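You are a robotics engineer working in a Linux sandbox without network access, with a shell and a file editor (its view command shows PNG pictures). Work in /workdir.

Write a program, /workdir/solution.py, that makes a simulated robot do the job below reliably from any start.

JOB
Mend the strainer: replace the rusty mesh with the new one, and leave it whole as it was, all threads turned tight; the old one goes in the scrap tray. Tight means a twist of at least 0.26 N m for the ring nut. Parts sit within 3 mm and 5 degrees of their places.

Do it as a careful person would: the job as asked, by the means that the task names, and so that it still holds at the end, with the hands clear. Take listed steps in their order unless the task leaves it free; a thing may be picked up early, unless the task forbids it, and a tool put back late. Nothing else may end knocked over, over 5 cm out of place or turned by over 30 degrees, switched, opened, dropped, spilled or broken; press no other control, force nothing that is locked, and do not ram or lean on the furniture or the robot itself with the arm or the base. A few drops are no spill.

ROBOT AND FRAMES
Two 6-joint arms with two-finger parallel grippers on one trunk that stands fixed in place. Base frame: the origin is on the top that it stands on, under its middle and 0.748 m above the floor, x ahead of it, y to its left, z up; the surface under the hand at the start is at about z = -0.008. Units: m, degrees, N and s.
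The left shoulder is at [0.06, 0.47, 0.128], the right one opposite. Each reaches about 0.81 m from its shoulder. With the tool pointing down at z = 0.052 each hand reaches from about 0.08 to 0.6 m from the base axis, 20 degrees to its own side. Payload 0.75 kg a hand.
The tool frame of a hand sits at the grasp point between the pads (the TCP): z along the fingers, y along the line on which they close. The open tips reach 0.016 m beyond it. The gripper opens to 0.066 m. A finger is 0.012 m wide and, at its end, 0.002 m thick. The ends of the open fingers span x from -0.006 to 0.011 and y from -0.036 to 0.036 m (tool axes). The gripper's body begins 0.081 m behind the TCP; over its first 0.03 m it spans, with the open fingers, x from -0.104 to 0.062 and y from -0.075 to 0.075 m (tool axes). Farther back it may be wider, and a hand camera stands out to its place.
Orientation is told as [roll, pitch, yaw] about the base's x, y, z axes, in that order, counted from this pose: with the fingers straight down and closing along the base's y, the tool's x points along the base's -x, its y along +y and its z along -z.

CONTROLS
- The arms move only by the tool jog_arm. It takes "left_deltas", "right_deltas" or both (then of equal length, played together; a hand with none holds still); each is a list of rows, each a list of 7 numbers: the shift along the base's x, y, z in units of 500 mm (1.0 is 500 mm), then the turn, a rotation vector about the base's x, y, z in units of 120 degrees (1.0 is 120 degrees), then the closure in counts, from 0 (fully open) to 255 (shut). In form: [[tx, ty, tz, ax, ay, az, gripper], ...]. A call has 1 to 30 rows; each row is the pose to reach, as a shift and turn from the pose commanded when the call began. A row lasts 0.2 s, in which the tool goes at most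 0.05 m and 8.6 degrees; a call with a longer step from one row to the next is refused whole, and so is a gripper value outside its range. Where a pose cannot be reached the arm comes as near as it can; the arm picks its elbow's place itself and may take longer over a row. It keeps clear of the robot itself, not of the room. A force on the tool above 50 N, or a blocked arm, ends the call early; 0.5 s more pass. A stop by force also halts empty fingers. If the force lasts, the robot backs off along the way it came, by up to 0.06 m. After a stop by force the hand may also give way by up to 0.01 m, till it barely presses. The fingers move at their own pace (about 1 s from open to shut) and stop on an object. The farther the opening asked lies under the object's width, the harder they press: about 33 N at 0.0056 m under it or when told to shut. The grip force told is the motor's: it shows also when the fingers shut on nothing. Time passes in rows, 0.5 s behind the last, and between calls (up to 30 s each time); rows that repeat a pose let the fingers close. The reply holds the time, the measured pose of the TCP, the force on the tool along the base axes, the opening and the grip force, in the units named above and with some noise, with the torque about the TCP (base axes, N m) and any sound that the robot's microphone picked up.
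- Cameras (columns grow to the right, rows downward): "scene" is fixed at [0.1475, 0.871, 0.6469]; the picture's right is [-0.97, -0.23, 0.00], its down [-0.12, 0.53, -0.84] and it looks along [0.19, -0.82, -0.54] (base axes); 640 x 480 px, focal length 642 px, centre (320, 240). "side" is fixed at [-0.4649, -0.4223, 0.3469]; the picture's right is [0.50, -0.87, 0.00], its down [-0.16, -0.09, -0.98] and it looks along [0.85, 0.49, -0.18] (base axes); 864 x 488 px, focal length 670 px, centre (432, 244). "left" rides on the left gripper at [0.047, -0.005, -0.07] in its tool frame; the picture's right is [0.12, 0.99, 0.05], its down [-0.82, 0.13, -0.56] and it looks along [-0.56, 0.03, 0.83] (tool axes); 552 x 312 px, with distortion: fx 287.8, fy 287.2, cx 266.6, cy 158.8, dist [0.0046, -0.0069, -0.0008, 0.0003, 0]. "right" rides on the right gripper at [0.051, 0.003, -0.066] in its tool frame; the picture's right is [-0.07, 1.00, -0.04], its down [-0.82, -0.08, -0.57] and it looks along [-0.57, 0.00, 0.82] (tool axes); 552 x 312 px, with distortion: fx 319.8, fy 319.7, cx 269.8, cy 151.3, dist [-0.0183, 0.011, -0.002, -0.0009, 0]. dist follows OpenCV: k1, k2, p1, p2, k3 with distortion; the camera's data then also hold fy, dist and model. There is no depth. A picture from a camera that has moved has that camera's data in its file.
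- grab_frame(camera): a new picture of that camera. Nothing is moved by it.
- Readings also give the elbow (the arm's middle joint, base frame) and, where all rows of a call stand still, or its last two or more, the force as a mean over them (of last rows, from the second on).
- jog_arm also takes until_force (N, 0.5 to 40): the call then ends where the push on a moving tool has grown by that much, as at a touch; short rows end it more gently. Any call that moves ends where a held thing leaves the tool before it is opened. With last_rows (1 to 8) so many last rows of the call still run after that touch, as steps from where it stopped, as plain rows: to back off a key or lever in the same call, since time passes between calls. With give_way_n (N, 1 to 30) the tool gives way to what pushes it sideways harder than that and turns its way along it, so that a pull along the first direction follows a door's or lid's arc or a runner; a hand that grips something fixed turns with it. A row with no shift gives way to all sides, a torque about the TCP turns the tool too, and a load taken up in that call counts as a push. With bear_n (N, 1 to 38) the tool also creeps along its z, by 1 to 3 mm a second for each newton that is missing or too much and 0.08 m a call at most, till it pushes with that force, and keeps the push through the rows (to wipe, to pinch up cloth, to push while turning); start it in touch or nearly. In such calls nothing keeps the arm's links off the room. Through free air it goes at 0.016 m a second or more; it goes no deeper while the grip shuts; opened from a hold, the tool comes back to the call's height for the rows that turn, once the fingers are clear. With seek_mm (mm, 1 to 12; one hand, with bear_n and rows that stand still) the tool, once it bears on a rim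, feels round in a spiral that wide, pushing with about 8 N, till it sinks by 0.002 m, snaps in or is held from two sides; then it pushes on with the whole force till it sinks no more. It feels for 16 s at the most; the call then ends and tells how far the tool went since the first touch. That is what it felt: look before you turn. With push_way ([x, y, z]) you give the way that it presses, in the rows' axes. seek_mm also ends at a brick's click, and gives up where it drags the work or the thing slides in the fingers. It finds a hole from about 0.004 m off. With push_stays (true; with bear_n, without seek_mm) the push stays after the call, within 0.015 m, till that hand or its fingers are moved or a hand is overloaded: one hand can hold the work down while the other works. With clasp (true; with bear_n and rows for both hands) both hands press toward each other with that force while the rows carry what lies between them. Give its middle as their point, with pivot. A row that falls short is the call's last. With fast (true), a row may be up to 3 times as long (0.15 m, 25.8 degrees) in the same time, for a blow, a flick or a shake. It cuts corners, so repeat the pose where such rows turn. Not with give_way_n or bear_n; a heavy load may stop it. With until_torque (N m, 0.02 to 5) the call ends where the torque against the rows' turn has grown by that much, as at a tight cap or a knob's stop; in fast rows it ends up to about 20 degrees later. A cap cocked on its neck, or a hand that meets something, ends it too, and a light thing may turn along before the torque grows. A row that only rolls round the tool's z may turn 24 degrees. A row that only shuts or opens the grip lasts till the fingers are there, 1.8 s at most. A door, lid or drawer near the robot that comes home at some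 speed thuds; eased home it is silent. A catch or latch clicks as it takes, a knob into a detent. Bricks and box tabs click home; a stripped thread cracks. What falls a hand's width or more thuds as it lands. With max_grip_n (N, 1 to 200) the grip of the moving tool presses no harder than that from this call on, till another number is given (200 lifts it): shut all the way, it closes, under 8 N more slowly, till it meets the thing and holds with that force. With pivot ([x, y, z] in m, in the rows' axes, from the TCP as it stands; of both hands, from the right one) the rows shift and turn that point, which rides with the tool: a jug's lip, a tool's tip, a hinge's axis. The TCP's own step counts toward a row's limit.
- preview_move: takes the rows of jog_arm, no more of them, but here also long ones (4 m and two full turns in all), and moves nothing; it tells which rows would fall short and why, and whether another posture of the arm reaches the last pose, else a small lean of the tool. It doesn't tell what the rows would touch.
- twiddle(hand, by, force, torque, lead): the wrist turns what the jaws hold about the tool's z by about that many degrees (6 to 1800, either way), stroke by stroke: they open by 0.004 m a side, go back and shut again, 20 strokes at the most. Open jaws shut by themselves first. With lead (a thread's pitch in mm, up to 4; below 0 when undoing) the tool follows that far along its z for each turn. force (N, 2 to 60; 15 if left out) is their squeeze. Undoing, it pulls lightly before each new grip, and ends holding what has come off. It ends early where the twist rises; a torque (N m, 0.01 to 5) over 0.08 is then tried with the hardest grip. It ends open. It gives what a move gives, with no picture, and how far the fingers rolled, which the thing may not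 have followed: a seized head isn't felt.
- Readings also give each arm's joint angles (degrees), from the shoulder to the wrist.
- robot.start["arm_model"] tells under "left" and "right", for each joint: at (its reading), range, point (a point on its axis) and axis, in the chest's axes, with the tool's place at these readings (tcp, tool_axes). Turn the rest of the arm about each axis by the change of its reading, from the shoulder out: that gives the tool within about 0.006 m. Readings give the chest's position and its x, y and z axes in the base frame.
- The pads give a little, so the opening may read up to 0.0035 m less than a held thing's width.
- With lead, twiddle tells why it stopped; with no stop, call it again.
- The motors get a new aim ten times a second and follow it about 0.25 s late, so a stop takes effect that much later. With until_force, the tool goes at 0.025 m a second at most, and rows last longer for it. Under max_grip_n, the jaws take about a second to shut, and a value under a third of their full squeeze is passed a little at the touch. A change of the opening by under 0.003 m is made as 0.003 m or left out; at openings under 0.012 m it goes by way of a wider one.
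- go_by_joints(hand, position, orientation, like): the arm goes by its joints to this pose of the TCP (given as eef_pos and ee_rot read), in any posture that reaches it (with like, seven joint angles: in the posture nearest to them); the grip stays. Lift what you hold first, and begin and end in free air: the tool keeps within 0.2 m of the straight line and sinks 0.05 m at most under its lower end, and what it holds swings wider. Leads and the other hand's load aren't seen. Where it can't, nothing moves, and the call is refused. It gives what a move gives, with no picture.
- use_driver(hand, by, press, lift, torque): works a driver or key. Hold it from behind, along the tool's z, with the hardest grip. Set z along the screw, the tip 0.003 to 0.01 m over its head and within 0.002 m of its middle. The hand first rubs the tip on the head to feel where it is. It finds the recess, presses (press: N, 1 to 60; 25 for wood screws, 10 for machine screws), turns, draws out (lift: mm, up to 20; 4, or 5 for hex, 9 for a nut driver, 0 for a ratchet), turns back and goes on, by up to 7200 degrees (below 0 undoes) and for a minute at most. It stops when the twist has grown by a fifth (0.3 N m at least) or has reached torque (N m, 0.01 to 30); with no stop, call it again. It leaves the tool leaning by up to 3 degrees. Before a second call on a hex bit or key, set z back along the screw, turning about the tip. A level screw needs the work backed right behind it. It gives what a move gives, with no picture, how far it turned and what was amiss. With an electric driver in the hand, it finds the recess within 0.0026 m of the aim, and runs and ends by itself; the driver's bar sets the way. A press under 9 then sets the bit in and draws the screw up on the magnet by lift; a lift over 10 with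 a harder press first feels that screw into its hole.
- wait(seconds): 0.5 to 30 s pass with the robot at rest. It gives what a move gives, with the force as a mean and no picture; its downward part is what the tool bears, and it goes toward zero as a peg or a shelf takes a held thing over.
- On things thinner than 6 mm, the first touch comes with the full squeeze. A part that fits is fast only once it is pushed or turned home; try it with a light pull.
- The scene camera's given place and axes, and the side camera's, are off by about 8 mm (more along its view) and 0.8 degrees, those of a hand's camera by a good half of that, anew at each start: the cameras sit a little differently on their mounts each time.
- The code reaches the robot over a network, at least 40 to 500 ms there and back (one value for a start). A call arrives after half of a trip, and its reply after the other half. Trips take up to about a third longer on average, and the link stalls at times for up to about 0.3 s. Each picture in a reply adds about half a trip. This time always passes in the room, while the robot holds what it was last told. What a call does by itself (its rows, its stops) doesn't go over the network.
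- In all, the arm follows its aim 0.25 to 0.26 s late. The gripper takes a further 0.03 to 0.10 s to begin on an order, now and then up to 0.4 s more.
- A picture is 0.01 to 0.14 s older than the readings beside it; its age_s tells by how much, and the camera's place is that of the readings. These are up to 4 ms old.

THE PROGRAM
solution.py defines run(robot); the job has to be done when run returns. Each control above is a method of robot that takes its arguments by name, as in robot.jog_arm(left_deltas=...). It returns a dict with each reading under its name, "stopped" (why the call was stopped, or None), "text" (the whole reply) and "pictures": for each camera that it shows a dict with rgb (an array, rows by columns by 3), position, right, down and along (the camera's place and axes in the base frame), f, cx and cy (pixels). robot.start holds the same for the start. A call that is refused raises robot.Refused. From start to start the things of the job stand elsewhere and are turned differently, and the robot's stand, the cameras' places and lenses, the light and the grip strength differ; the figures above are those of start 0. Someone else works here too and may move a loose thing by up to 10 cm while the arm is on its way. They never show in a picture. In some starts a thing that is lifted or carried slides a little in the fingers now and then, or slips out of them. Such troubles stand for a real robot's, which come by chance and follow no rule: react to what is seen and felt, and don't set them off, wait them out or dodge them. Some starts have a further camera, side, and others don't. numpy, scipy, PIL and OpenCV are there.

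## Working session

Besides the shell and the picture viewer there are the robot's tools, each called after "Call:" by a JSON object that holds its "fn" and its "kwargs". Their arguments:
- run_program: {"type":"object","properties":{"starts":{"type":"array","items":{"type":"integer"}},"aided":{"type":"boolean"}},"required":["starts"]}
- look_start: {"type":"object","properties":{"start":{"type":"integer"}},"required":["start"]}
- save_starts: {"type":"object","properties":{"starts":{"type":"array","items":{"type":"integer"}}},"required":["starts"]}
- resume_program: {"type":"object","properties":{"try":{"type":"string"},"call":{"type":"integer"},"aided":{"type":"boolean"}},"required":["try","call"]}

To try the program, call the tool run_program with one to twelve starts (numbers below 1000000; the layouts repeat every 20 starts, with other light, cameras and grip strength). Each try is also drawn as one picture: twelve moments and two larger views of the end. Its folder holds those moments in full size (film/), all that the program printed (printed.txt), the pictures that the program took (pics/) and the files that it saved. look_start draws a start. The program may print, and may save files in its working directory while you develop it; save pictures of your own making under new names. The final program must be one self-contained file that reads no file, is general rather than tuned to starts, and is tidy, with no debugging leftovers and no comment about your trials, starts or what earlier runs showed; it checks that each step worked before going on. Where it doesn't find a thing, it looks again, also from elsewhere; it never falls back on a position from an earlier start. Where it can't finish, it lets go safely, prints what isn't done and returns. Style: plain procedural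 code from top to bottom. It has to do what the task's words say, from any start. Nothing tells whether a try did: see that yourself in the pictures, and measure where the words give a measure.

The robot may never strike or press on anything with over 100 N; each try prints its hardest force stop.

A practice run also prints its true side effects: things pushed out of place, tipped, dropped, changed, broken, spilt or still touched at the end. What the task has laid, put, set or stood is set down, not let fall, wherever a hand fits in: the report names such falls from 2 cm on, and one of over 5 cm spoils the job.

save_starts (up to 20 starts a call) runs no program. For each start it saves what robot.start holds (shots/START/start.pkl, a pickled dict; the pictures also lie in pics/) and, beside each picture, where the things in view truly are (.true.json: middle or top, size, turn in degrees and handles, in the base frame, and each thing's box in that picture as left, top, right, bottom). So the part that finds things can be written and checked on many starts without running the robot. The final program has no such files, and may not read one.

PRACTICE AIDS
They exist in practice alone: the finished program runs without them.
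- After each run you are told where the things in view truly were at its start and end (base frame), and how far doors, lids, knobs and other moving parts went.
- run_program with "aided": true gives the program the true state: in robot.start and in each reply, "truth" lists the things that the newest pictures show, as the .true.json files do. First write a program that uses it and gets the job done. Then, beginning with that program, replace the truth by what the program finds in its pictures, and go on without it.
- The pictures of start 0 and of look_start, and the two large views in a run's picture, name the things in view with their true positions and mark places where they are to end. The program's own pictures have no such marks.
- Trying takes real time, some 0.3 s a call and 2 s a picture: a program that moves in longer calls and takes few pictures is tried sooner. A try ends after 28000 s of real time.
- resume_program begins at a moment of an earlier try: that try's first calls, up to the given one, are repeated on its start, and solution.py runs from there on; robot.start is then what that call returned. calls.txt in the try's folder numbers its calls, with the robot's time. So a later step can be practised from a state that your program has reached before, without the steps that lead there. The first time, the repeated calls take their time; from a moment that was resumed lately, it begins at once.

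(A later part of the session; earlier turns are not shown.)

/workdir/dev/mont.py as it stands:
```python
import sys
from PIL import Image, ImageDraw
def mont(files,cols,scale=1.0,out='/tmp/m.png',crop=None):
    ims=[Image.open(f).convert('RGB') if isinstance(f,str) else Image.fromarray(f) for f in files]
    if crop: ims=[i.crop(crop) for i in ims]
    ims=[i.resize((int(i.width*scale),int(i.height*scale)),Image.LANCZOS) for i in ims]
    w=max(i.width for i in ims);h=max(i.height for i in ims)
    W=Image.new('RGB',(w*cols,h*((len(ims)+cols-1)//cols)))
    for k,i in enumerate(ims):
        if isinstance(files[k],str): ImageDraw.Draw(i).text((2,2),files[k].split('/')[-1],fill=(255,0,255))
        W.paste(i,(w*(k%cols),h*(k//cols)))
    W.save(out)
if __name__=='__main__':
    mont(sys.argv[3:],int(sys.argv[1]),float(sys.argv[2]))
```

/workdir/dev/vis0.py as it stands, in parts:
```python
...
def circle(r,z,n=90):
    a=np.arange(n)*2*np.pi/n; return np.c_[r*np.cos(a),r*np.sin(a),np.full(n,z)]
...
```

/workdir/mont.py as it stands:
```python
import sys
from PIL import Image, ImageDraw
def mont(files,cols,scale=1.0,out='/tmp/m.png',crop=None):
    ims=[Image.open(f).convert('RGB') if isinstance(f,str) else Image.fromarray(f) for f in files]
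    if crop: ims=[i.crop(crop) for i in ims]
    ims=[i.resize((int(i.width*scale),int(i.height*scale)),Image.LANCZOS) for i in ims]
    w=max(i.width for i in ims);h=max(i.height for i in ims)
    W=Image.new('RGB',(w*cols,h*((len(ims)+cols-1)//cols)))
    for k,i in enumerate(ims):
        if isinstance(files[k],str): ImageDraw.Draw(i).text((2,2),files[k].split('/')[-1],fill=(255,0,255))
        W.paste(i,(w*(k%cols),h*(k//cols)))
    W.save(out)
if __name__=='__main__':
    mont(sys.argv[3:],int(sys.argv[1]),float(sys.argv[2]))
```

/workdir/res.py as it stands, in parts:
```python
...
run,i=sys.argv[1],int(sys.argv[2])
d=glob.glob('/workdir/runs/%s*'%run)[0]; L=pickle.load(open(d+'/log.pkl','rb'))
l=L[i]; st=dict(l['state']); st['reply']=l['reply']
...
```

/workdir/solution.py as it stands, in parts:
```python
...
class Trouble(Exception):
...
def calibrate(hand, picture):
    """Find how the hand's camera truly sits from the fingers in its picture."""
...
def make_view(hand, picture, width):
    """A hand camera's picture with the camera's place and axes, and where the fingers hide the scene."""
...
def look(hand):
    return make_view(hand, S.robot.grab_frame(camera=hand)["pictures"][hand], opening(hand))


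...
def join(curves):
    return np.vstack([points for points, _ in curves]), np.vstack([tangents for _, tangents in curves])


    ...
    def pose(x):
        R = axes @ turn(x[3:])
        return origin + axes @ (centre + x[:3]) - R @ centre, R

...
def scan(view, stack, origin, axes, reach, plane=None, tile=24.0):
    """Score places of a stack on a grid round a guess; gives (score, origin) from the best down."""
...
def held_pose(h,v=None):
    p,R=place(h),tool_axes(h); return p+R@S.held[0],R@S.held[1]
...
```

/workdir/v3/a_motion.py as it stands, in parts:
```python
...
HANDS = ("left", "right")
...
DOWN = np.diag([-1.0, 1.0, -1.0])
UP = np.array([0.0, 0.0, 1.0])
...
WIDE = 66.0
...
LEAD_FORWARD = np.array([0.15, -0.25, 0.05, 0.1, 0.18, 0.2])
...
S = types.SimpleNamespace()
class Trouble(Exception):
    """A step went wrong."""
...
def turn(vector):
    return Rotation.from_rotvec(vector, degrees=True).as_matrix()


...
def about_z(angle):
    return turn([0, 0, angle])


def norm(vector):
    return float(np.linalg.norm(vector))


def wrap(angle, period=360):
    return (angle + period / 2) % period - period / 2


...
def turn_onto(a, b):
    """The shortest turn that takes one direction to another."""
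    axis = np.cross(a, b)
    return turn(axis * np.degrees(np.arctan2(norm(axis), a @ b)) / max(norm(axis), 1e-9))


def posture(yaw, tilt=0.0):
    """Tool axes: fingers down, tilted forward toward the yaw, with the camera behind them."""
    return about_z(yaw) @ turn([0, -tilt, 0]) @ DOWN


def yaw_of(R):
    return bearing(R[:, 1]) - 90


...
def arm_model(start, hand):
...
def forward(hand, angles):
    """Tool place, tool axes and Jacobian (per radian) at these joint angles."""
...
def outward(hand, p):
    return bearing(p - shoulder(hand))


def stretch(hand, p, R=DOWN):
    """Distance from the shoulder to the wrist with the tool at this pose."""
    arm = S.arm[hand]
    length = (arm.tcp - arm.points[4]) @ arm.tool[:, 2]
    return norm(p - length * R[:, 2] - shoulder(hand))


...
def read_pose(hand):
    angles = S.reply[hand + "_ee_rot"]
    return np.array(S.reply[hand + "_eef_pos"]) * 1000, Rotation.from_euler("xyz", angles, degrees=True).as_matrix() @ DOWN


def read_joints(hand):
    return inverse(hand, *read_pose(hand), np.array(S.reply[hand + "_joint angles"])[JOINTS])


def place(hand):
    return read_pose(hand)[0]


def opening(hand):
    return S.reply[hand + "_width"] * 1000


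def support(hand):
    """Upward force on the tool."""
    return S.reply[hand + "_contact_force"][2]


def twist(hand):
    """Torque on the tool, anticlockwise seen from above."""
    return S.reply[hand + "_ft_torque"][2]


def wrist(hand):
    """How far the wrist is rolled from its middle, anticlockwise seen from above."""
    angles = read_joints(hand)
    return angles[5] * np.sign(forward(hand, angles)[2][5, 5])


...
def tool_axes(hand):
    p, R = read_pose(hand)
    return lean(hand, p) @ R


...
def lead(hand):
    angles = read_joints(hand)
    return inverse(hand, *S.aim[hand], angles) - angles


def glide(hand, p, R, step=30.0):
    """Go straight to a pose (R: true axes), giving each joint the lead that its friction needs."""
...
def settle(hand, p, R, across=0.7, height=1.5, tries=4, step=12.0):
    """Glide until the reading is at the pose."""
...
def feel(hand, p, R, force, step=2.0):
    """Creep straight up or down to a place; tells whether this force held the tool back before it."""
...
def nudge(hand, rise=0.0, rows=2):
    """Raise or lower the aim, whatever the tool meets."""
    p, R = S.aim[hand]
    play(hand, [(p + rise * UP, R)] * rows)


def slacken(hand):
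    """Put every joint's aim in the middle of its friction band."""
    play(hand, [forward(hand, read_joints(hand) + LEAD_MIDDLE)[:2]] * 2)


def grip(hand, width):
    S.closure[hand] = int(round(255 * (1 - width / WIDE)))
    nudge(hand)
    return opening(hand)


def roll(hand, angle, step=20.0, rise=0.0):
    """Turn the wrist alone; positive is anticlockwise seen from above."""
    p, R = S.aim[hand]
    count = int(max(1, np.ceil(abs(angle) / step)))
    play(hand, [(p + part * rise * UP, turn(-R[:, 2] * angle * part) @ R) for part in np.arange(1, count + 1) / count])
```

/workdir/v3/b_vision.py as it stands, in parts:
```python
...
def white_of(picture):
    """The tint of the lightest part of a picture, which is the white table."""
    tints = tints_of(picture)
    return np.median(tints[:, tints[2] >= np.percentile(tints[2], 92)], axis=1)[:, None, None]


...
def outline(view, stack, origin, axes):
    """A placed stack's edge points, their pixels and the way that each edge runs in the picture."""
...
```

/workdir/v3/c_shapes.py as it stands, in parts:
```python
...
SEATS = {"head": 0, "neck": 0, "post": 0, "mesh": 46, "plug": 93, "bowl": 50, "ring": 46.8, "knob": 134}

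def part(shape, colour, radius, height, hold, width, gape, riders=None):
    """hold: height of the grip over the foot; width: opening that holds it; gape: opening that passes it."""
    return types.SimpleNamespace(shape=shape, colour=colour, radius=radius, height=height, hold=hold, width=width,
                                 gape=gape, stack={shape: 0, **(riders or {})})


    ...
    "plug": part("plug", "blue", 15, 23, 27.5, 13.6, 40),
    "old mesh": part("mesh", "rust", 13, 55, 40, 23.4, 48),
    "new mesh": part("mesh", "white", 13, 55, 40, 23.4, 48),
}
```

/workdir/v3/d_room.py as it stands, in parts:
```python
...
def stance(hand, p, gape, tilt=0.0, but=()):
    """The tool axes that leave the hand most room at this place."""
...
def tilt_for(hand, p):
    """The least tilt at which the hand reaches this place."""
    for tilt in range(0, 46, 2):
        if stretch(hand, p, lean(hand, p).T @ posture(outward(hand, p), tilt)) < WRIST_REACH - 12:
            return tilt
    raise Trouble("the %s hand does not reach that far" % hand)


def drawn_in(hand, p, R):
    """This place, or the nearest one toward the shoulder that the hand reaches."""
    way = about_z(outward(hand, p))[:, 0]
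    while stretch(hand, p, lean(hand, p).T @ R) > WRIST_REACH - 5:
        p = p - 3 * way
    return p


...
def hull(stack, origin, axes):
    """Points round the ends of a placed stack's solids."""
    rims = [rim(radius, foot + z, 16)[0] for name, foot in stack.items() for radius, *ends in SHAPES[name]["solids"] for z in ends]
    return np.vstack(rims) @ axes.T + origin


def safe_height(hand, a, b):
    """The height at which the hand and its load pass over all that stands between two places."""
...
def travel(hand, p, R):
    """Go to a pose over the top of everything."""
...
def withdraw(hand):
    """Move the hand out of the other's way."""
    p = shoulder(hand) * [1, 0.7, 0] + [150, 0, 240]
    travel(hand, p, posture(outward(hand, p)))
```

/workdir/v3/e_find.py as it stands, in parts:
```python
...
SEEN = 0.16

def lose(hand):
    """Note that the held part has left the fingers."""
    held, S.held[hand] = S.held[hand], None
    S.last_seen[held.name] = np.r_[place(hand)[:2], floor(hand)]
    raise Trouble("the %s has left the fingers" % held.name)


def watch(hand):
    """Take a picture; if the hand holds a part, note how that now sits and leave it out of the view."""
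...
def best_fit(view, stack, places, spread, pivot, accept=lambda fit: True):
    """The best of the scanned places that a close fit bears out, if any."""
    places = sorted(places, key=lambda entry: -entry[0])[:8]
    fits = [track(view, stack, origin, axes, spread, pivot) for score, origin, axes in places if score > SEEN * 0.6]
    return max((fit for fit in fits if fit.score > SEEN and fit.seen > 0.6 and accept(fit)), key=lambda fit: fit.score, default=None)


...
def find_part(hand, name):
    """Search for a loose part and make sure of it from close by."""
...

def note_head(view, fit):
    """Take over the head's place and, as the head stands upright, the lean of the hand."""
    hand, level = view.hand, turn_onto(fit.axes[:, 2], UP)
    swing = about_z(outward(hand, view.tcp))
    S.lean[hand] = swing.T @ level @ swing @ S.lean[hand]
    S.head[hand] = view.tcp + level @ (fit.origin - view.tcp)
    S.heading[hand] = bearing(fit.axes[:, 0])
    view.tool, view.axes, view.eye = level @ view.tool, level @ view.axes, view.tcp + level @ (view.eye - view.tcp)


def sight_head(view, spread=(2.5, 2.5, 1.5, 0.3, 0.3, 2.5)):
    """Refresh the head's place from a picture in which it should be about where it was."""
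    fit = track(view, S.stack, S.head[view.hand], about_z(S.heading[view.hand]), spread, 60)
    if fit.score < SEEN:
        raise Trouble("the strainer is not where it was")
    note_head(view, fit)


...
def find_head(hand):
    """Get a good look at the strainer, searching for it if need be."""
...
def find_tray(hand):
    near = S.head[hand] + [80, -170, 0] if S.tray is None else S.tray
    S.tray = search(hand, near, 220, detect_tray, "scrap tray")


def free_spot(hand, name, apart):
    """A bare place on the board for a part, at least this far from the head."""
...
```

```bash
cd /workdir; cat > v3/f_handle.py <<'E'


# ---------------------------------------------------------------- handling parts

def upright(hand, spot, R):
    """The tool pose near these axes at which the held part stands on a spot; with none, the TCP is there."""
    held = S.held[hand]
    if not held:
        return spot, R
    R = turn_onto(R @ held.axes[:, 2], UP) @ R
    return spot - R @ held.origin, R


def seize(hand, name, origin, axes):
    """Shut the fingers on a part that has this pose."""
    kind = PARTS[name]
    slacken(hand)
    p, R = place(hand), tool_axes(hand)
    if abs(grip(hand, 0) - kind.width) > 4:
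        raise Trouble("the fingers missed the %s" % name)
    S.held[hand] = types.SimpleNamespace(name=name, stack=dict(kind.carried), origin=R.T @ (origin - p) * [1, 0, 1], axes=R.T @ axes)
    S.loose.pop(name, None)


def release(hand):
    """Let the held part go and rise clear of it."""
    kind = PARTS[S.held[hand].name]
    slacken(hand)
    p, R, top = place(hand), tool_axes(hand), hull(S.held[hand].stack, *held_pose(hand))[:, 2].max()
    S.held[hand] = None
    grip(hand, kind.gape)
    glide(hand, np.r_[p[:2], top + 30], R, 10)


def close_in(hand, name, foot, R):
    """The last step before a grip: the plug's short handle is found by touching the disc under it."""
    if name == "plug":
        grip(hand, 20)
        if not feel(hand, foot + 18 * UP, R, 6):
            raise Trouble("the fingers did not meet the plug")


def take(hand, name, tilt=0.0):
    """Pick up a loose part."""
    kind = PARTS[name]
    grip(hand, WIDE)
    fit = find_part(hand, name)
    if fit.axes[2, 2] < 0.5:
        raise Trouble("the %s lies" % name)
    foot = fit.origin
    R = stance(hand, foot + kind.hold * UP, kind.gape, tilt, but=[name])
    travel(hand, foot + (kind.height + 35) * UP, R)
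    for height, across in ((kind.height + 25, 2), (kind.height + 12, 1.2), (kind.hold, 0.8)):
        foot = follow(watch(hand), name, foot)
        settle(hand, foot + height * UP, R, across)
        if height > kind.height + 20:
            grip(hand, kind.gape)
    foot = follow(watch(hand), name, foot)
    settle(hand, foot + kind.hold * UP, R, 1.2, 2.5)
    close_in(hand, name, foot, R)
    seize(hand, name, foot, np.eye(3))
    watch(hand)
    glide(hand, place(hand) + 30 * UP, R, 10)
    watch(hand)


def put_down(hand, spot):
    """Stand the held part on a spot."""
    name = S.held[hand].name
    kind = PARTS[name]
    R = stance(hand, spot + kind.hold * UP, kind.gape, but=["tray"])
    travel(hand, *upright(hand, spot + 35 * UP, R))
    watch(hand)
    glide(hand, *upright(hand, spot + 12 * UP, R), 10)
    if not feel(hand, *upright(hand, spot - 20 * UP, R), 6):
        raise Trouble("the %s found no footing" % name)
    S.loose[name] = S.last_seen[name] = held_pose(hand)[0]
    release(hand)


def head_stance(hand, height, gape):
    """Tool axes for work on the head, with its pipes to either side of the picture where the reach allows."""
    p = S.head[hand] + height * UP
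    tilt = tilt_for(hand, p)
    offset = wrap(S.heading[hand] + 90 - outward(hand, p), 180)
    return posture(outward(hand, p) + (0 if tilt else offset), tilt)


def hover(hand, height, R, across=0.7):
    """Bring the held part's foot, or else the TCP, onto the head's axis at this height."""
    for _ in range(4):
        settle(hand, *upright(hand, S.head[hand] + height * UP, R), across)
        view = watch(hand)
        sight_head(view)
        miss = upright(hand, S.head[hand] + height * UP, R)[0] - place(hand)
        if norm(miss[:2]) < across + 0.2 and abs(miss[2]) < 2.5:
            break
    return view


def come_over(hand, height, R):
    travel(hand, *upright(hand, S.head[hand] + height * UP, R))
    sight_head(watch(hand), (5, 5, 4, 1, 1, 4))
    hover(hand, height, R, 1.5)


def lift_off(hand, name, rest):
    """Draw the uppermost part off the head, which leaves this stack."""
    kind = PARTS[name]
    foot = S.stack[kind.shape]
    grip(hand, WIDE)
    find_head(hand)
    R = head_stance(hand, foot + kind.hold + kind.draw, kind.gape)
    come_over(hand, foot + kind.height + 28, R)
    grip(hand, kind.gape)
    hover(hand, foot + kind.hold, R, 0.9)
    close_in(hand, name, S.head[hand] + foot * UP, R)
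    seize(hand, name, S.head[hand] + foot * UP, np.eye(3))
    p = place(hand)
    stuck = feel(hand, p + 14 * UP, R, 25, 3)
    view = watch(hand)
    rise = place(hand)[2] - p[2]
    stayed, came = [track(view, {"head": 0}, S.head[hand] + z * UP, about_z(S.heading[hand]), (2, 2, 1.5, 1, 1, 3)) for z in (0, rise)]
    print("lift", name, stuck, rise, stayed.score, came.score, stayed.origin - S.head[hand], came.origin - S.head[hand])  # DBG
    if stuck or max(stayed, came, key=lambda fit: fit.score).origin[2] > S.head[hand][2] + 0.6 * rise:
        feel(hand, p - 3 * UP, R, 6)
        release(hand)
        raise Trouble("the %s does not come off" % name)
    S.stack = stack_of(*rest)
    glide(hand, p + kind.draw * UP, R, 6)


def seat(hand, name, result):
    """Lower the held part onto the head and push it home, which gives this stack."""
    kind = PARTS[name]
    home = SEATS[kind.shape]
    find_head(hand)
    R = head_stance(hand, home + kind.hold + kind.draw, kind.gape)
    come_over(hand, home + kind.draw, R)
    for height in kind.stops:
        if held_pose(hand)[0][2] > S.head[hand][2] + home + height + 25:
            if feel(hand, *upright(hand, S.head[hand] + (home + height + 4) * UP, R), 7, 5):
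                raise Trouble("the %s caught on the way down" % name)
        hover(hand, home + height, R, 0.6)
    for _ in range(3):
        feel(hand, *upright(hand, S.head[hand] + (home - 8) * UP, R), 8)
        sight_head(watch(hand))
        short = held_pose(hand)[0][2] - S.head[hand][2] - home
        print("seat", name, held_pose(hand)[0] - S.head[hand], short)  # DBG
        if short < kind.bite:
            break
        hover(hand, home + kind.stops[-1], R, 0.5)
    else:
        raise Trouble("the %s does not go in" % name)
    if kind.push:
        feel(hand, place(hand) - 15 * UP, tool_axes(hand), kind.push)
    release(hand)
    S.stack = stack_of(*result)
E
cat > v3/g_job.py <<'E'


# ---------------------------------------------------------------- the ring nut

PITCH, RING_WIDTH, RING_HOLD, RING_LOOSE, STROKE = 2.0, 55, 29, 53.0, 150


def grip_ring(hand, start):
    """Take hold of the ring nut with the wrist rolled to this angle."""
    R = posture(yaw_of(tool_axes(hand)))
    hover(hand, S.stack["ring"] + RING_HOLD, R, 0.9)
    slacken(hand)
    roll(hand, start - wrist(hand))
    if abs(grip(hand, 0) - RING_WIDTH) > 4:
        raise Trouble("the fingers missed the ring nut")


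def bear_down(hand, force):
    """Press on the ring nut, so that the head does not turn on the board."""
    for _ in range(10):
        if support(hand) > force - 2:
            return
        nudge(hand, -min(5, (force - support(hand)) / 2))
    raise Trouble("the fingers slide down the ring nut")


def turn_ring(hand, angle, step, force):
    """One part of a stroke: the hand follows the thread and keeps its push."""
    rise = min(angle / 360 * PITCH, RING_LOOSE - S.stack["ring"])
    S.stack["ring"] = max(S.stack["ring"] + rise, SEATS["ring"])
    roll(hand, angle, step, rise + np.clip((support(hand) - force) / 3, -2, 2))


def leave_ring(hand):
    slacken(hand)
    grip(hand, WIDE)


def over_ring(hand):
    grip(hand, WIDE)
    find_head(hand)
    R = head_stance(hand, 175, WIDE)
    come_over(hand, 175, R)
    hover(hand, 115, R, 1.2)


def unscrew(hand):
    take_turn(hand)
    over_ring(hand)
    for stroke in range(5):
        grip_ring(hand, -STROKE)
        if stroke == 0:
            bear_down(hand, 18)
            for _ in range(5):
                turn_ring(hand, 8, 2, 18)
            slacken(hand)
        while wrist(hand) < STROKE - 5:
            turn_ring(hand, min(100, STROKE - wrist(hand)), 20, 1)
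        leave_ring(hand)


def screw(hand):
    take_turn(hand)
    over_ring(hand)
    idle = []
    for _ in range(8):
        grip_ring(hand, STROKE)
        bear_down(hand, 12)
        while wrist(hand) > -STROKE:
            load = twist(hand) - np.median(idle or [0])
            near = S.stack["ring"] < SEATS["ring"] + 1.2
            step = 3 if load > 0.12 else 10 if near else min(45, wrist(hand) + STROKE + 5)
            turn_ring(hand, -step, 5 if near else 15, 20 if load > 0.12 else 12)
            if not near:
                idle.append(twist(hand))
            if twist(hand) - np.median(idle or [0]) > 0.43:
                nudge(hand, rows=4)
                if twist(hand) > 0.36:
                    leave_ring(hand)
                    return
        leave_ring(hand)
    raise Trouble("the ring nut does not get tight")


# ---------------------------------------------------------------- the job

def begin(robot):
    S.robot, S.reply = robot, robot.start
    S.arm = {hand: arm_model(robot.start, hand) for hand in HANDS}
    S.lean = {hand: np.eye(3) for hand in HANDS}
    S.closure, S.held = dict.fromkeys(HANDS, 0), dict.fromkeys(HANDS)
    S.aim = {hand: forward(hand, read_joints(hand) + LEAD_FORWARD)[:2] for hand in HANDS}
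    S.white = {hand: white_of(robot.start["pictures"][hand]) for hand in HANDS}
    S.mount, S.told_mount, S.head, S.heading, S.loose, S.last_seen = {}, {}, {}, {}, {}, {}
    S.stack = stack_of("ring", "bowl", "knob")
    S.tray, S.mirages, S.at_work = None, [], set(HANDS)
    for hand in HANDS:
        calibrate(hand, robot.start["pictures"][hand])


def take_turn(hand):
    """Give this hand the work place to itself."""
    for other in S.at_work - {hand}:
        withdraw(other)
    S.at_work = {hand}


def survey(hand):
    take_turn(hand)
    find_head(hand)
    if hand == "right":
        find_part(hand, "new mesh")
        find_tray(hand)


def set_aside(hand, name, apart, rest):
    take_turn(hand)
    spot = free_spot(hand, name, apart)
    if PARTS[name].shape in S.stack:
        lift_off(hand, name, rest)
    if S.held[hand]:
        put_down(hand, spot)


def draw_plug():
    take_turn("left")
    lift_off("left", "plug", ("neck", "post"))
    S.held["left"].stack["mesh"] = SEATS["mesh"] - SEATS["plug"]


def pull_apart():
    """The left hand holds the plug out sideways and the right one pulls the old mesh off it."""
    ready = {"left": np.array([230.0, 150, 215]), "right": np.array([220.0, -200, 215])}
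    facing = {"left": turn([-90, 0, 0]) @ DOWN, "right": turn([90, 0, 0]) @ DOWN}
    S.at_work = set(HANDS)
    grip("right", WIDE)
    for hand in HANDS:
        travel(hand, ready[hand], DOWN)
    try:
        glide("left", [190, 55, 215], facing["left"])
        glide("right", [175, -95, 215], facing["right"])
        watch("left")
        origin, axes = held_pose("left")
        stack = {"mesh": 0, "plug": SEATS["plug"] - SEATS["mesh"]}
        view = watch("right")
        places = scan(view, stack, origin - stack["plug"] * axes[:, 2], axes, 50, axes[:, :2])
        fit = best_fit(view, stack, places, (2, 2, 10, 5, 5, 0.01), 0)
        if not fit:
            raise Trouble("the old mesh is not seen on the plug")
        for depth in (-25, -8, 5, 15):
            way = fit.axes[:, 2]
            R = turn_onto(facing["right"][:, 2], way) @ facing["right"]
            settle("right", fit.origin + depth * way, R, 1.5, 1.5)
            fit = track(watch("right"), stack, fit.origin, fit.axes, (2, 2, 3, 2, 2, 0.01))
            print("apart", depth, fit.score, tool_axes("right").T @ (fit.origin - place("right")))  # DBG
        slacken("left")
        seize("right", "old mesh", fit.origin + PARTS["old mesh"].height * fit.axes[:, 2], fit.axes @ DOWN)
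        glide("right", place("right") - 45 * way, R, 3)
        del S.held["left"].stack["mesh"]
    finally:
        for hand in HANDS[::-1]:
            glide(hand, ready[hand], DOWN)
    for hand in HANDS:
        watch(hand)


def scrap():
    take_turn("right")
    find_tray("right")
    put_down("right", S.tray)


def fit_part(hand, name, result):
    take_turn(hand)
    kind = PARTS[name]
    if not S.held[hand]:
        take(hand, name, tilt_for(hand, S.head[hand] + (SEATS[kind.shape] + kind.hold + kind.draw) * UP))
    seat(hand, name, result)
    if name == "bowl":
        S.stack["ring"] = RING_LOOSE


def recover():
    S.reply = S.robot.wait(seconds=1.5)
    for hand in S.at_work:
        slacken(hand)
        if S.held[hand] and opening(hand) < 5:
            lose(hand)
        if not S.held[hand]:
            grip(hand, WIDE)
        p = place(hand)
        glide(hand, drawn_in(hand, np.r_[p[:2], max(p[2], safe_height(hand, p, p))], tool_axes(hand)), tool_axes(hand), 10)


def attempt(step, *arguments):
    for tries_left in (2, 1, 0):
        try:
            return step(*arguments)
        except (Trouble, S.robot.Refused) as trouble:
            print("Trouble: %s." % trouble)
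            if not tries_left:
                raise
            recover()


def run(robot):
    begin(robot)
    attempt(survey, "right")
    attempt(survey, "left")
    worker = min(HANDS, key=lambda hand: stretch(hand, S.head[hand]))
    steps = [
        (set_aside, worker, "knob", 135, ("ring", "bowl")),
        (unscrew, worker),
        (set_aside, worker, "bowl", 115, ("neck", "mesh", "plug")),
        (draw_plug,),
        (pull_apart,),
        (scrap,),
        (fit_part, "right", "new mesh", ("neck", "mesh")),
        (fit_part, "left", "plug", ("neck", "mesh", "plug")),
        (fit_part, worker, "bowl", ("ring", "bowl")),
        (screw, worker),
        (fit_part, worker, "knob", ("ring", "bowl", "knob")),
    ]
    for step in steps:
        attempt(*step)
    take_turn(None)
E
python3 - <<'E'
import re
p='/workdir/v3/c_shapes.py'; s=open(p).read()
s=s[:s.index('def part(')]+'''def stack_of(*names):
    return {name: SEATS[name] for name in ("head", *names)}


def part(shape, colour, radius, height, hold, width, gape, draw, stops, bite, push, rider=None):
    """hold: height of the grip over the foot; width, gape: openings that hold it and pass it; draw: lift that frees it
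    from the head; stops: heights over its seat for lining up; bite: from where it is guided; push: force to go home."""
    stack, carried = ({shape: 0, rider: 0}, {shape: 0, rider: -3}) if rider else ({shape: 0}, {shape: 0})
    return types.SimpleNamespace(**locals())


PARTS = {
    "knob": part("knob", "red", 24, 16, 18.5, 46.8, WIDE, 32, [17], 9, 28),
    "bowl": part("bowl", "clear", 29, 96, 70, 38.1, WIDE, 83, [73, 18], 4, 14, "ring"),
    "plug": part("plug", "blue", 15, 23, 33, 13.6, 40, 30, [13], 8, 26),
    "old mesh": part("mesh", "rust", 13, 55, 40, 23.4, 48, 30, [19], 4, 0),
    "new mesh": part("mesh", "white", 13, 55, 40, 23.4, 48, 30, [19], 4, 0),
}
'''
open(p,'w').write(s)
p='/workdir/v3/e_find.py'; s=open(p).read()
s=s.replace('''    raise Trouble("the %s has left the fingers" % held.name)
''','')
s=s.replace('''            lose(hand)
''','''            raise Trouble("the %s has left the fingers" % held.name)
''')
s=s.replace('''def note_head(view''','''def follow(view, name, foot):
    """Refresh the place of a standing part from a picture in which it should be about where it was."""
    kind = PARTS[name]
    fit = track(view, kind.stack, foot, np.eye(3), (4, 4, 0.5 if name == "plug" else 2.5, 0.5, 0.5, 0.01), kind.height / 2)
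    if fit.score < SEEN:
        raise Trouble("the %s is not where it was" % name)
    return fit.origin


def note_head(view''')
open(p,'w').write(s)
p='/workdir/v3/a_motion.py'; s=open(p).read()
s=s.replace('''    """Torque on the tool, anticlockwise seen from above."""
    return S.reply[hand + "_ft_torque"][2]''','''    """Torque about the tool's axis, anticlockwise seen from above."""
    return -read_pose(hand)[1][:, 2] @ S.reply[hand + "_ft_torque"]''')
open(p,'w').write(s)
E
cat > v3/dbg.py <<'E'


import pickle, copy, sys, zlib, base64, traceback
np.set_printoptions(suppress=True, precision=1, linewidth=200)
LOG, MOVES, STEPS, TRUTH, CALLS = [], [], [], {}, [0]
def _who():
    f, o = sys._getframe(2), []
    while f and f.f_code.co_name not in ('attempt', 'run'):
        if not f.f_code.co_name.startswith(('_', '<')): o.append(f.f_code.co_name)
        f = f.f_back
    return '/'.join(o[::-1])
def _state(): return copy.deepcopy({k: x for k, x in vars(S).items() if k not in ('robot', 'reply')})
def _reply(): return {k: x for k, x in S.reply.items() if k not in ('pictures', 'truth', 'arm_model')}
def _truth(r):
    for t in r.get('truth') or []: TRUTH[t['name']] = dict(t, t=r.get('t'))
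def look(hand):
    r = S.robot.grab_frame(camera=hand); _truth(r)
    v = make_view(hand, r['pictures'][hand], opening(hand))
    pic = dict(v.picture); pic['rgb'] = cv2.imencode('.jpg', pic['rgb'], [cv2.IMWRITE_JPEG_QUALITY, 97, cv2.IMWRITE_JPEG_SAMPLING_FACTOR, cv2.IMWRITE_JPEG_SAMPLING_FACTOR_444])[1]
    LOG.append(dict(hand=hand, picture=pic, width=opening(hand), truth=r.get('truth'), reply=_reply(), tag=_who(), state=_state(), fits=[], move=len(MOVES)))
    v.log = LOG[-1]
    return v
_track = track
def track(view, stack, origin, axes, spread, pivot=0.0):
    f = _track(view, stack, origin, axes, spread, pivot)
    if hasattr(view, 'log'): view.log['fits'].append(dict(by=_who().split('/')[-1], stack=dict(stack), guess=origin, origin=f.origin, axes=f.axes, score=f.score, seen=f.seen, eye=view.eye, cam=view.axes))
    return f
_play = play
def play(hand, poses):
    q0, l0, a0 = read_joints(hand), lead(hand), S.aim[hand][0]
    try: _play(hand, poses)
    finally:
        MOVES.append(dict(hand=hand, q0=q0, l0=l0, q1=read_joints(hand), l1=lead(hand), n=len(poses), t=S.reply['t'], F=S.reply[hand + '_contact_force'], T=S.reply[hand + '_ft_torque'], tw=twist(hand), by=_who(), w=opening(hand), heard=S.reply.get('heard'), stopped=S.reply['stopped'], p=place(hand), R=tool_axes(hand), head=S.head.get(hand), aim=S.aim[hand][0], foot=held_pose(hand)[0] if S.held[hand] else None))
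        if S.reply['stopped'] or S.reply.get('heard'): print('   !!', S.reply['t'], hand, _who(), S.reply['stopped'], S.reply.get('heard'))
_attempt = attempt
def attempt(step, *arguments):
    STEPS.append(dict(state=_state(), reply=_reply(), look=len(LOG), move=len(MOVES), name=step.__name__, args=arguments))
    if RESUME and len(STEPS) <= RESUME[0]: return
    if len(STEPS) > STOP: raise SystemError('stop')
    print('#%d' % (len(STEPS) - 1), step.__name__, *arguments[:2], 't', S.reply['t'], 'L', len(LOG), 'M', len(MOVES))
    return _attempt(step, *arguments)
_begin = begin
def begin(robot):
    if RESUME: vars(S).update(pickle.loads(zlib.decompress(base64.b64decode(RESUME[1])))); S.robot = robot
    else: _begin(robot)
_run = run
_print = print
OUT = []
def print(*a): OUT.append(' '.join('%.2f' % x if isinstance(x, float) else str(x) for x in a))
def run(robot):
    try: _run(robot)
    except Exception: OUT.append('END ' + traceback.format_exc()[-500:])
    finally:
        for n, x in (('log', LOG), ('moves', MOVES), ('steps', STEPS)): pickle.dump(x, open(n + '.pkl', 'wb'))
        open('out.txt', 'w').write('\n'.join(OUT) + '\n')
        _print('\n'.join(o[:300] for o in OUT if o.startswith(('Trouble', 'END', 'Not done'))), 'steps', len(STEPS), 't', S.reply['t'], 'L', len(LOG), 'M', len(MOVES))
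E
cat > mk3.py <<'E'
"""mk3.py [stop=N] [res=RUN:STEP] [final] [extra=FILE]"""
import sys,glob,pickle,base64,zlib,os,py_compile
a=dict((x.split('=')+[''])[:2] for x in sys.argv[1:])
s=''.join(open(f).read() for f in sorted(glob.glob('/workdir/v3/[a-z]_*.py')))
if 'final' in a: s=''.join(l for l in s.splitlines(True) if '# DBG' not in l)
else:
    res=None
    if 'res' in a:
        run,i=a['res'].split(':'); i=int(i); d=glob.glob('/workdir/runs/%s'%run)[0]; l=pickle.load(open(d+'/steps.pkl','rb'))[i]
        res=(i,base64.b64encode(zlib.compress(pickle.dumps(dict(l['state'],reply=l['reply'])))).decode())
        c=[x.split() for x in open(d+'/calls.txt')]; c=min((x for x in c if x[0].isdigit()),key=lambda x:abs(float(x[1])-l['reply']['t']))
        print(os.path.basename(d),'call',c,l['name'],l['reply']['t'])
    s+='\nRESUME = %r\nSTOP = %s\n'%(res,a.get('stop',999))+open('/workdir/v3/dbg.py').read()
    if 'extra' in a: s+=open(a['extra']).read()
open('/workdir/solution.py','w').write(s); py_compile.compile('/workdir/solution.py')
E
cat > v3/pre.py <<'E'
import sys,glob,json,pickle,copy,os
sys.path.insert(0,'/workdir')
for _f in sorted(glob.glob('/workdir/v3/[a-z]_*.py')): exec(compile(open(_f).read(),_f,'exec'))
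from mont import mont
np.set_printoptions(suppress=True,linewidth=200,precision=1)
def load(run,what='log'): return pickle.load(open(glob.glob('/workdir/runs/%s/%s.pkl'%(run.replace(':','_start'),what))[0],'rb'))
def picture(l):
    p=dict(l['picture'])
    if p['rgb'].ndim<3: p['rgb']=cv2.imdecode(p['rgb'],1)
    return p
def restore(l):
    vars(S).update(copy.deepcopy(l['state'])); S.reply=l['reply']; return make_view(l['hand'],picture(l),l['width'])
def big(rgb,s): return cv2.resize(rgb,None,fx=s,fy=s,interpolation=cv2.INTER_CUBIC)
def draw(im,uv,col,s,r=1):
    for u in np.reshape(uv,(-1,2)):
        if np.isfinite(u).all() and abs(u).max()<3000: cv2.circle(im,tuple(np.round(((u+.5)*s-.5)*8).astype(int)),int(8*r),col,-1,cv2.LINE_AA,3)
def label(im,t,y=14): cv2.putText(im,str(t),(3,y),0,.45,(255,0,255),1,cv2.LINE_AA); return im
def shown(l,s=1,fits=True):
    v=restore(l); im=big(v.picture['rgb'],s); best={}
    for f in l.get('fits',[]) if fits else []:
        k=tuple(f['stack'])
        if k not in best or f['score']>best[k]['score']: best[k]=f
    for j,(f,c) in enumerate(zip(best.values(),((0,255,0),(0,255,255),(255,255,0),(255,0,0)))):
        v.eye,v.axes=f['eye'],f['cam']; draw(im,outline(v,f['stack'],f['origin'],f['axes'])[1],c,s,.8); label(im,'%s %.2f'%('+'.join(f['stack']),f['score']),30+14*j)
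    return im
E
cat > see.py <<'E'
"""see.py RUN:START i,j,a-b [scale] [cols] [raw]"""
exec(open('/workdir/v3/pre.py').read())
L=load(sys.argv[1]); idx=[]
for x in sys.argv[2].split(','):
    if '-' in x[1:]: a,b=x.split('-'); idx+=range(int(a),min(int(b)+1,len(L)))
    else: idx.append(int(x)%len(L))
s=float(sys.argv[3]) if len(sys.argv)>3 else 1; cols=int(sys.argv[4]) if len(sys.argv)>4 else 3
if os.path.exists('/tmp/m.png'): os.remove('/tmp/m.png')
mont([label(shown(L[i],s,len(sys.argv)<6),'%d %s %s'%(i,L[i]['hand'][0],L[i]['tag'][-50:])) for i in idx],min(cols,len(idx)))
E
cat > tr.py <<'E'
"""tr.py RUN:START m0 m1 : moves and looks"""
exec(open('/workdir/v3/pre.py').read())
L=load(sys.argv[1]); M=load(sys.argv[1],'moves'); a,b=int(sys.argv[2]),int(sys.argv[3]); names=sys.argv[4].split(',') if len(sys.argv)>4 else []
f1=lambda v:','.join('%.1f'%x for x in v); f0=lambda v:','.join('%.0f'%x for x in v)
last=None
for i in range(a,min(b,len(M)+1)):
    for j,l in enumerate(L):
        if l['move']==i:
            best={}
            for f in l['fits']:
                k=tuple(f['stack'])
                if k not in best or f['score']>best[k]['score']: best[k]=f
            print('\n  L%d'%j,*['%s %.2f d%s a%s;'%(k[0],f['score'],f1(f['origin']-f['guess']),f1(f['axes'][:2,2]*57)) for k,f in best.items()],*['T:%s %s z%.0f y%.0f t%d'%(t['name'][-4:],f0(np.array(t['centre'][:2])*1000),t['foot_top_z'][0]*1000,t['yaw'],t['tilt']) for t in l['truth'] or [] if any(n in t['name'] for n in names)],end=''); last=None
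    if i==len(M): break
    m=M[i]; h=m['head'] if m['head'] is not None else 0; by='/'.join(m['by'].split('/')[-3:])
    if by==last and ('creep' in by): print(' | %s/%.0f'%(f1((m['p'] if m['foot'] is None else m['foot'])-h),m['F'][2]),m['heard'] or '',end='')
    elif by==last and 'turn_ring' in by: print(' | %.0f %.1f F%.0f T%.2f'%(m['q1'][5],(m['p']-h)[2],m['F'][2],m['tw']),m['heard'] or '',end='')
    else: print('\n%d'%i,m['hand'][0],by,f1(m['p']-h),'y%.0f'%yaw_of(m['R']),'F',f0(m['F']),'w%.1f'%m['w'],'' if m['foot'] is None else 'foot '+f1(m['foot']-h),m['heard'] or '',m['stopped'] or '',end='')
    last=by
print()
E
python3 mk3.py; wc solution.py
```

```text
 1410  8050 61135 solution.py
```

Call:
{"fn": "run_program", "kwargs": {"starts": [0,3,14], "aided": true}}

```text
start 0: the program ran to its end; ended at 878 s after 659 calls; force stops 0; side effects: none; picture: runs/022_start0/film.png
truly, at the start (base frame, m): new mesh middle [0.179, -0.057, 0.028], turned 170.0 degrees; swirl plug middle [0.251, 0.028, 0.104], turned -91.0 degrees; strainer bowl middle [0.251, 0.028, 0.098], turned -91.0 degrees; ring nut middle [0.251, 0.028, 0.057], turned -91.0 degrees; drain knob middle [0.251, 0.028, 0.142], turned -91.0 degrees; rusty mesh middle [0.251, 0.028, 0.074], turned -91.0 degrees; scrap top [0.351, -0.157, 0.004], turned 83.0 degrees; strainer head middle [0.251, 0.028, 0.03], turned -91.0 degrees; strainer board middle [0.312, 0.033, -0.004], turned -95.0 degrees; scrap tray middle [0.351, -0.157, 0.011], turned 83.0 degrees; teal t-shirt middle [0.581, -0.168, 0.024], its own corners (two of the hem, then the upper outer ends) [[0.66, -0.171, -0.006], [0.587, -0.172, -0.006], [0.541, -0.065, -0.007], [0.628, -0.249, -0.007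]], the middle of its top edge [0.499, -0.137, -0.003], 20% lying open; strainer leaflet middle [0.627, 0.222, 0.125], turned -100.0 degrees
truly, at the end (base frame, m): new mesh middle [0.255, 0.027, 0.074], turned 123.0 degrees; swirl plug middle [0.256, 0.027, 0.104], turned -75.0 degrees; strainer bowl middle [0.255, 0.026, 0.098], turned -87.0 degrees; ring nut middle [0.255, 0.027, 0.056], turned -116.0 degrees; drain knob middle [0.255, 0.026, 0.142], turned -159.0 degrees; rusty mesh middle [0.357, -0.165, 0.032], turned 128.0 degrees; scrap top [0.352, -0.158, 0.004], turned 83.0 degrees; scrap tray middle [0.352, -0.158, 0.011], turned 83.0 degrees; strainer head middle [0.255, 0.027, 0.03], turned -86.0 degrees; strainer board middle [0.312, 0.032, -0.004], turned -95.0 degrees; folded teal t-shirt middle [0.517, -0.446, 0.028], turned 85.0 degrees; folded teal t-shirt middle [0.516, -0.441, 0.006], turned 84.0 degrees; linen tray middle [0.517, -0.443, -0.002], turned 85.0 degrees
 steps 13 t 878.0 L 119 M 540

start 3: the program ran to its end; ended at 170 s after 130 calls; force stops 0; side effects: none; picture: runs/022_start3/film.png
truly, at the start (base frame, m): new mesh middle [0.17, 0.067, 0.029], turned 51.0 degrees; swirl plug middle [0.259, 0.061, 0.105], turned -91.0 degrees; strainer bowl middle [0.259, 0.061, 0.099], turned -91.0 degrees; ring nut middle [0.259, 0.061, 0.057], turned -91.0 degrees; drain knob middle [0.259, 0.061, 0.142], turned -91.0 degrees; rusty mesh middle [0.259, 0.061, 0.075], turned -91.0 degrees; scrap top [0.374, -0.094, 0.005], turned -16.0 degrees; strainer head middle [0.259, 0.061, 0.031], turned -91.0 degrees; scrap tray middle [0.374, -0.094, 0.012], turned -16.0 degrees; strainer board middle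 [0.316, 0.061, -0.003], turned -85.0 degrees; strainer leaflet middle [0.59, 0.322, 0.126], turned -78.0 degrees; teal t-shirt middle [0.617, -0.088, 0.025], its own corners (two of the hem, then the upper outer ends) [[0.696, -0.076, -0.006], [0.625, -0.091, -0.006], [0.56, 0.006, -0.006], [0.679, -0.16, -0.006]], the middle of its top edge [0.532, -0.072, -0.002], 20% lying open
truly, at the end (base frame, m): new mesh middle [0.17, 0.066, 0.029], turned 51.0 degrees; swirl plug middle [0.26, 0.064, 0.105], turned -92.0 degrees; strainer bowl middle [0.259, 0.064, 0.099], turned -92.0 degrees; ring nut middle [0.26, 0.064, 0.057], turned -92.0 degrees; drain knob middle [0.259, 0.064, 0.142], turned -92.0 degrees; rusty mesh middle [0.26, 0.064, 0.075], turned -92.0 degrees; scrap top [0.374, -0.094, 0.005], turned -15.0 degrees; strainer head middle [0.26, 0.064, 0.031], turned -92.0 degrees; strainer board middle [0.316, 0.061, -0.003], turned -85.0 degrees; scrap tray middle [0.374, -0.094, 0.012], turned -15.0 degrees; teal t-shirt middle [0.617, -0.088, 0.025], its own corners (two of the hem, then the upper outer ends) [[0.696, -0.076, -0.006], [0.625, -0.091, -0.006], [0.56, 0.006, -0.006], [0.679, -0.16, -0.006]], the middle of its top edge [0.532, -0.072, -0.002], 20% lying open; strainer leaflet middle [0.59, 0.322, 0.126], turned -78.0 degrees
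Trouble: the left arm was stopped: stopped in row 2 (left hand): the arm was blocked; the commanded pose is now the measured one.
Trouble: the strainer is not where it was.
Trouble: the strainer is not where it was.
END e
    lift_off(hand, name, rest)
    ~~~~~~~~^^^^^^^^^^^^^^^^^^
  File "solution.py", line 1081, in lift_off
    come_over(hand, foot + kind.height + 28, R)
    ~~~~~~~~~^^^^^^^^^^^^^^^^^^^^^^^^^^^^^^^^^^
  File "solution.py", line 1070, in come_over
    sight_head(watch(hand), (5, 5, 4, 1, 1, 4 steps 3 t 169.9 L 38 M 90

start 14: the program ran to its end; ended at 213 s after 182 calls; force stops 0; side effects: wf knob is still touched; picture: runs/022_start14/film.png
truly, at the start (base frame, m): new mesh middle [0.189, -0.121, 0.029], turned -48.0 degrees; swirl plug middle [0.288, -0.043, 0.105], turned -100.0 degrees; strainer bowl middle [0.288, -0.043, 0.099], turned -100.0 degrees; ring nut middle [0.288, -0.043, 0.058], turned -100.0 degrees; drain knob middle [0.288, -0.043, 0.143], turned -100.0 degrees; rusty mesh middle [0.288, -0.043, 0.075], turned -100.0 degrees; scrap top [0.384, -0.211, 0.005], turned 159.0 degrees; scrap tray middle [0.384, -0.211, 0.012], turned 159.0 degrees; strainer head middle [0.288, -0.043, 0.031], turned -100.0 degrees; strainer board middle [0.343, -0.019, -0.003], turned -93.0 degrees; teal t-shirt middle [0.619, -0.209, 0.025], its own corners (two of the hem, then the upper outer ends) [[0.698, -0.209, -0.005], [0.626, -0.213, -0.005], [0.576, -0.108, -0.006], [0.669, -0.289, -0.006]], the middle of its top edge [0.537, -0.182, -0.002], 20% lying open; strainer leaflet middle [0.657, 0.209, 0.126], turned -94.0 degrees; folded teal t-shirt middle [0.566, -0.491, 0.028], turned 87.0 degrees;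 folded teal t-shirt middle [0.565, -0.485, 0.007], turned 86.0 degrees; linen tray middle [0.566, -0.488, -0.001], turned 87.0 degrees
truly, at the end (base frame, m): new mesh middle [0.189, -0.121, 0.029], turned -48.0 degrees; swirl plug middle [0.287, -0.047, 0.106], turned -100.0 degrees; strainer bowl middle [0.287, -0.046, 0.1], turned -100.0 degrees; ring nut middle [0.286, -0.048, 0.058], turned -100.0 degrees; drain knob middle [0.287, -0.046, 0.143], turned -100.0 degrees; rusty mesh middle [0.287, -0.047, 0.075], turned -100.0 degrees; scrap top [0.384, -0.211, 0.005], turned 159.0 degrees; strainer head middle [0.286, -0.048, 0.032], turned -100.0 degrees; strainer board middle [0.343, -0.019, -0.003], turned -93.0 degrees; scrap tray middle [0.384, -0.211, 0.012], turned 159.0 degrees; teal t-shirt middle [0.619, -0.209, 0.025], its own corners (two of the hem, then the upper outer ends) [[0.698, -0.209, -0.005], [0.626, -0.213, -0.005], [0.576, -0.108, -0.006], [0.669, -0.289, -0.006]], the middle of its top edge [0.537, -0.182, -0.002], 20% lying open; strainer leaflet middle [0.657, 0.209, 0.126], turned -94.0 degrees
Trouble: the knob does not come off.
Trouble: the knob does not come off.
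Trouble: the right arm was stopped: stopped in row 1 (right hand): the arm was blocked; the commanded pose is now the measured one.
END  line 241, in creep
    play(hand, [forward(hand, angles + run + fresh)[:2]] * 2)
    ~~~~^^^^^^^^^^^^^^^^^^^^^^^^^^^^^^^^^^^^^^^^^^^^^^^^^^^^^
  File "solution.py", line 1385, in play
    try: _play(hand, poses)
         ~~~~~^^^^^^^^^^^^^
  File "solution.py", line 182, in play
    raise Troub steps 3 t 213.0 L 35 M 145
```

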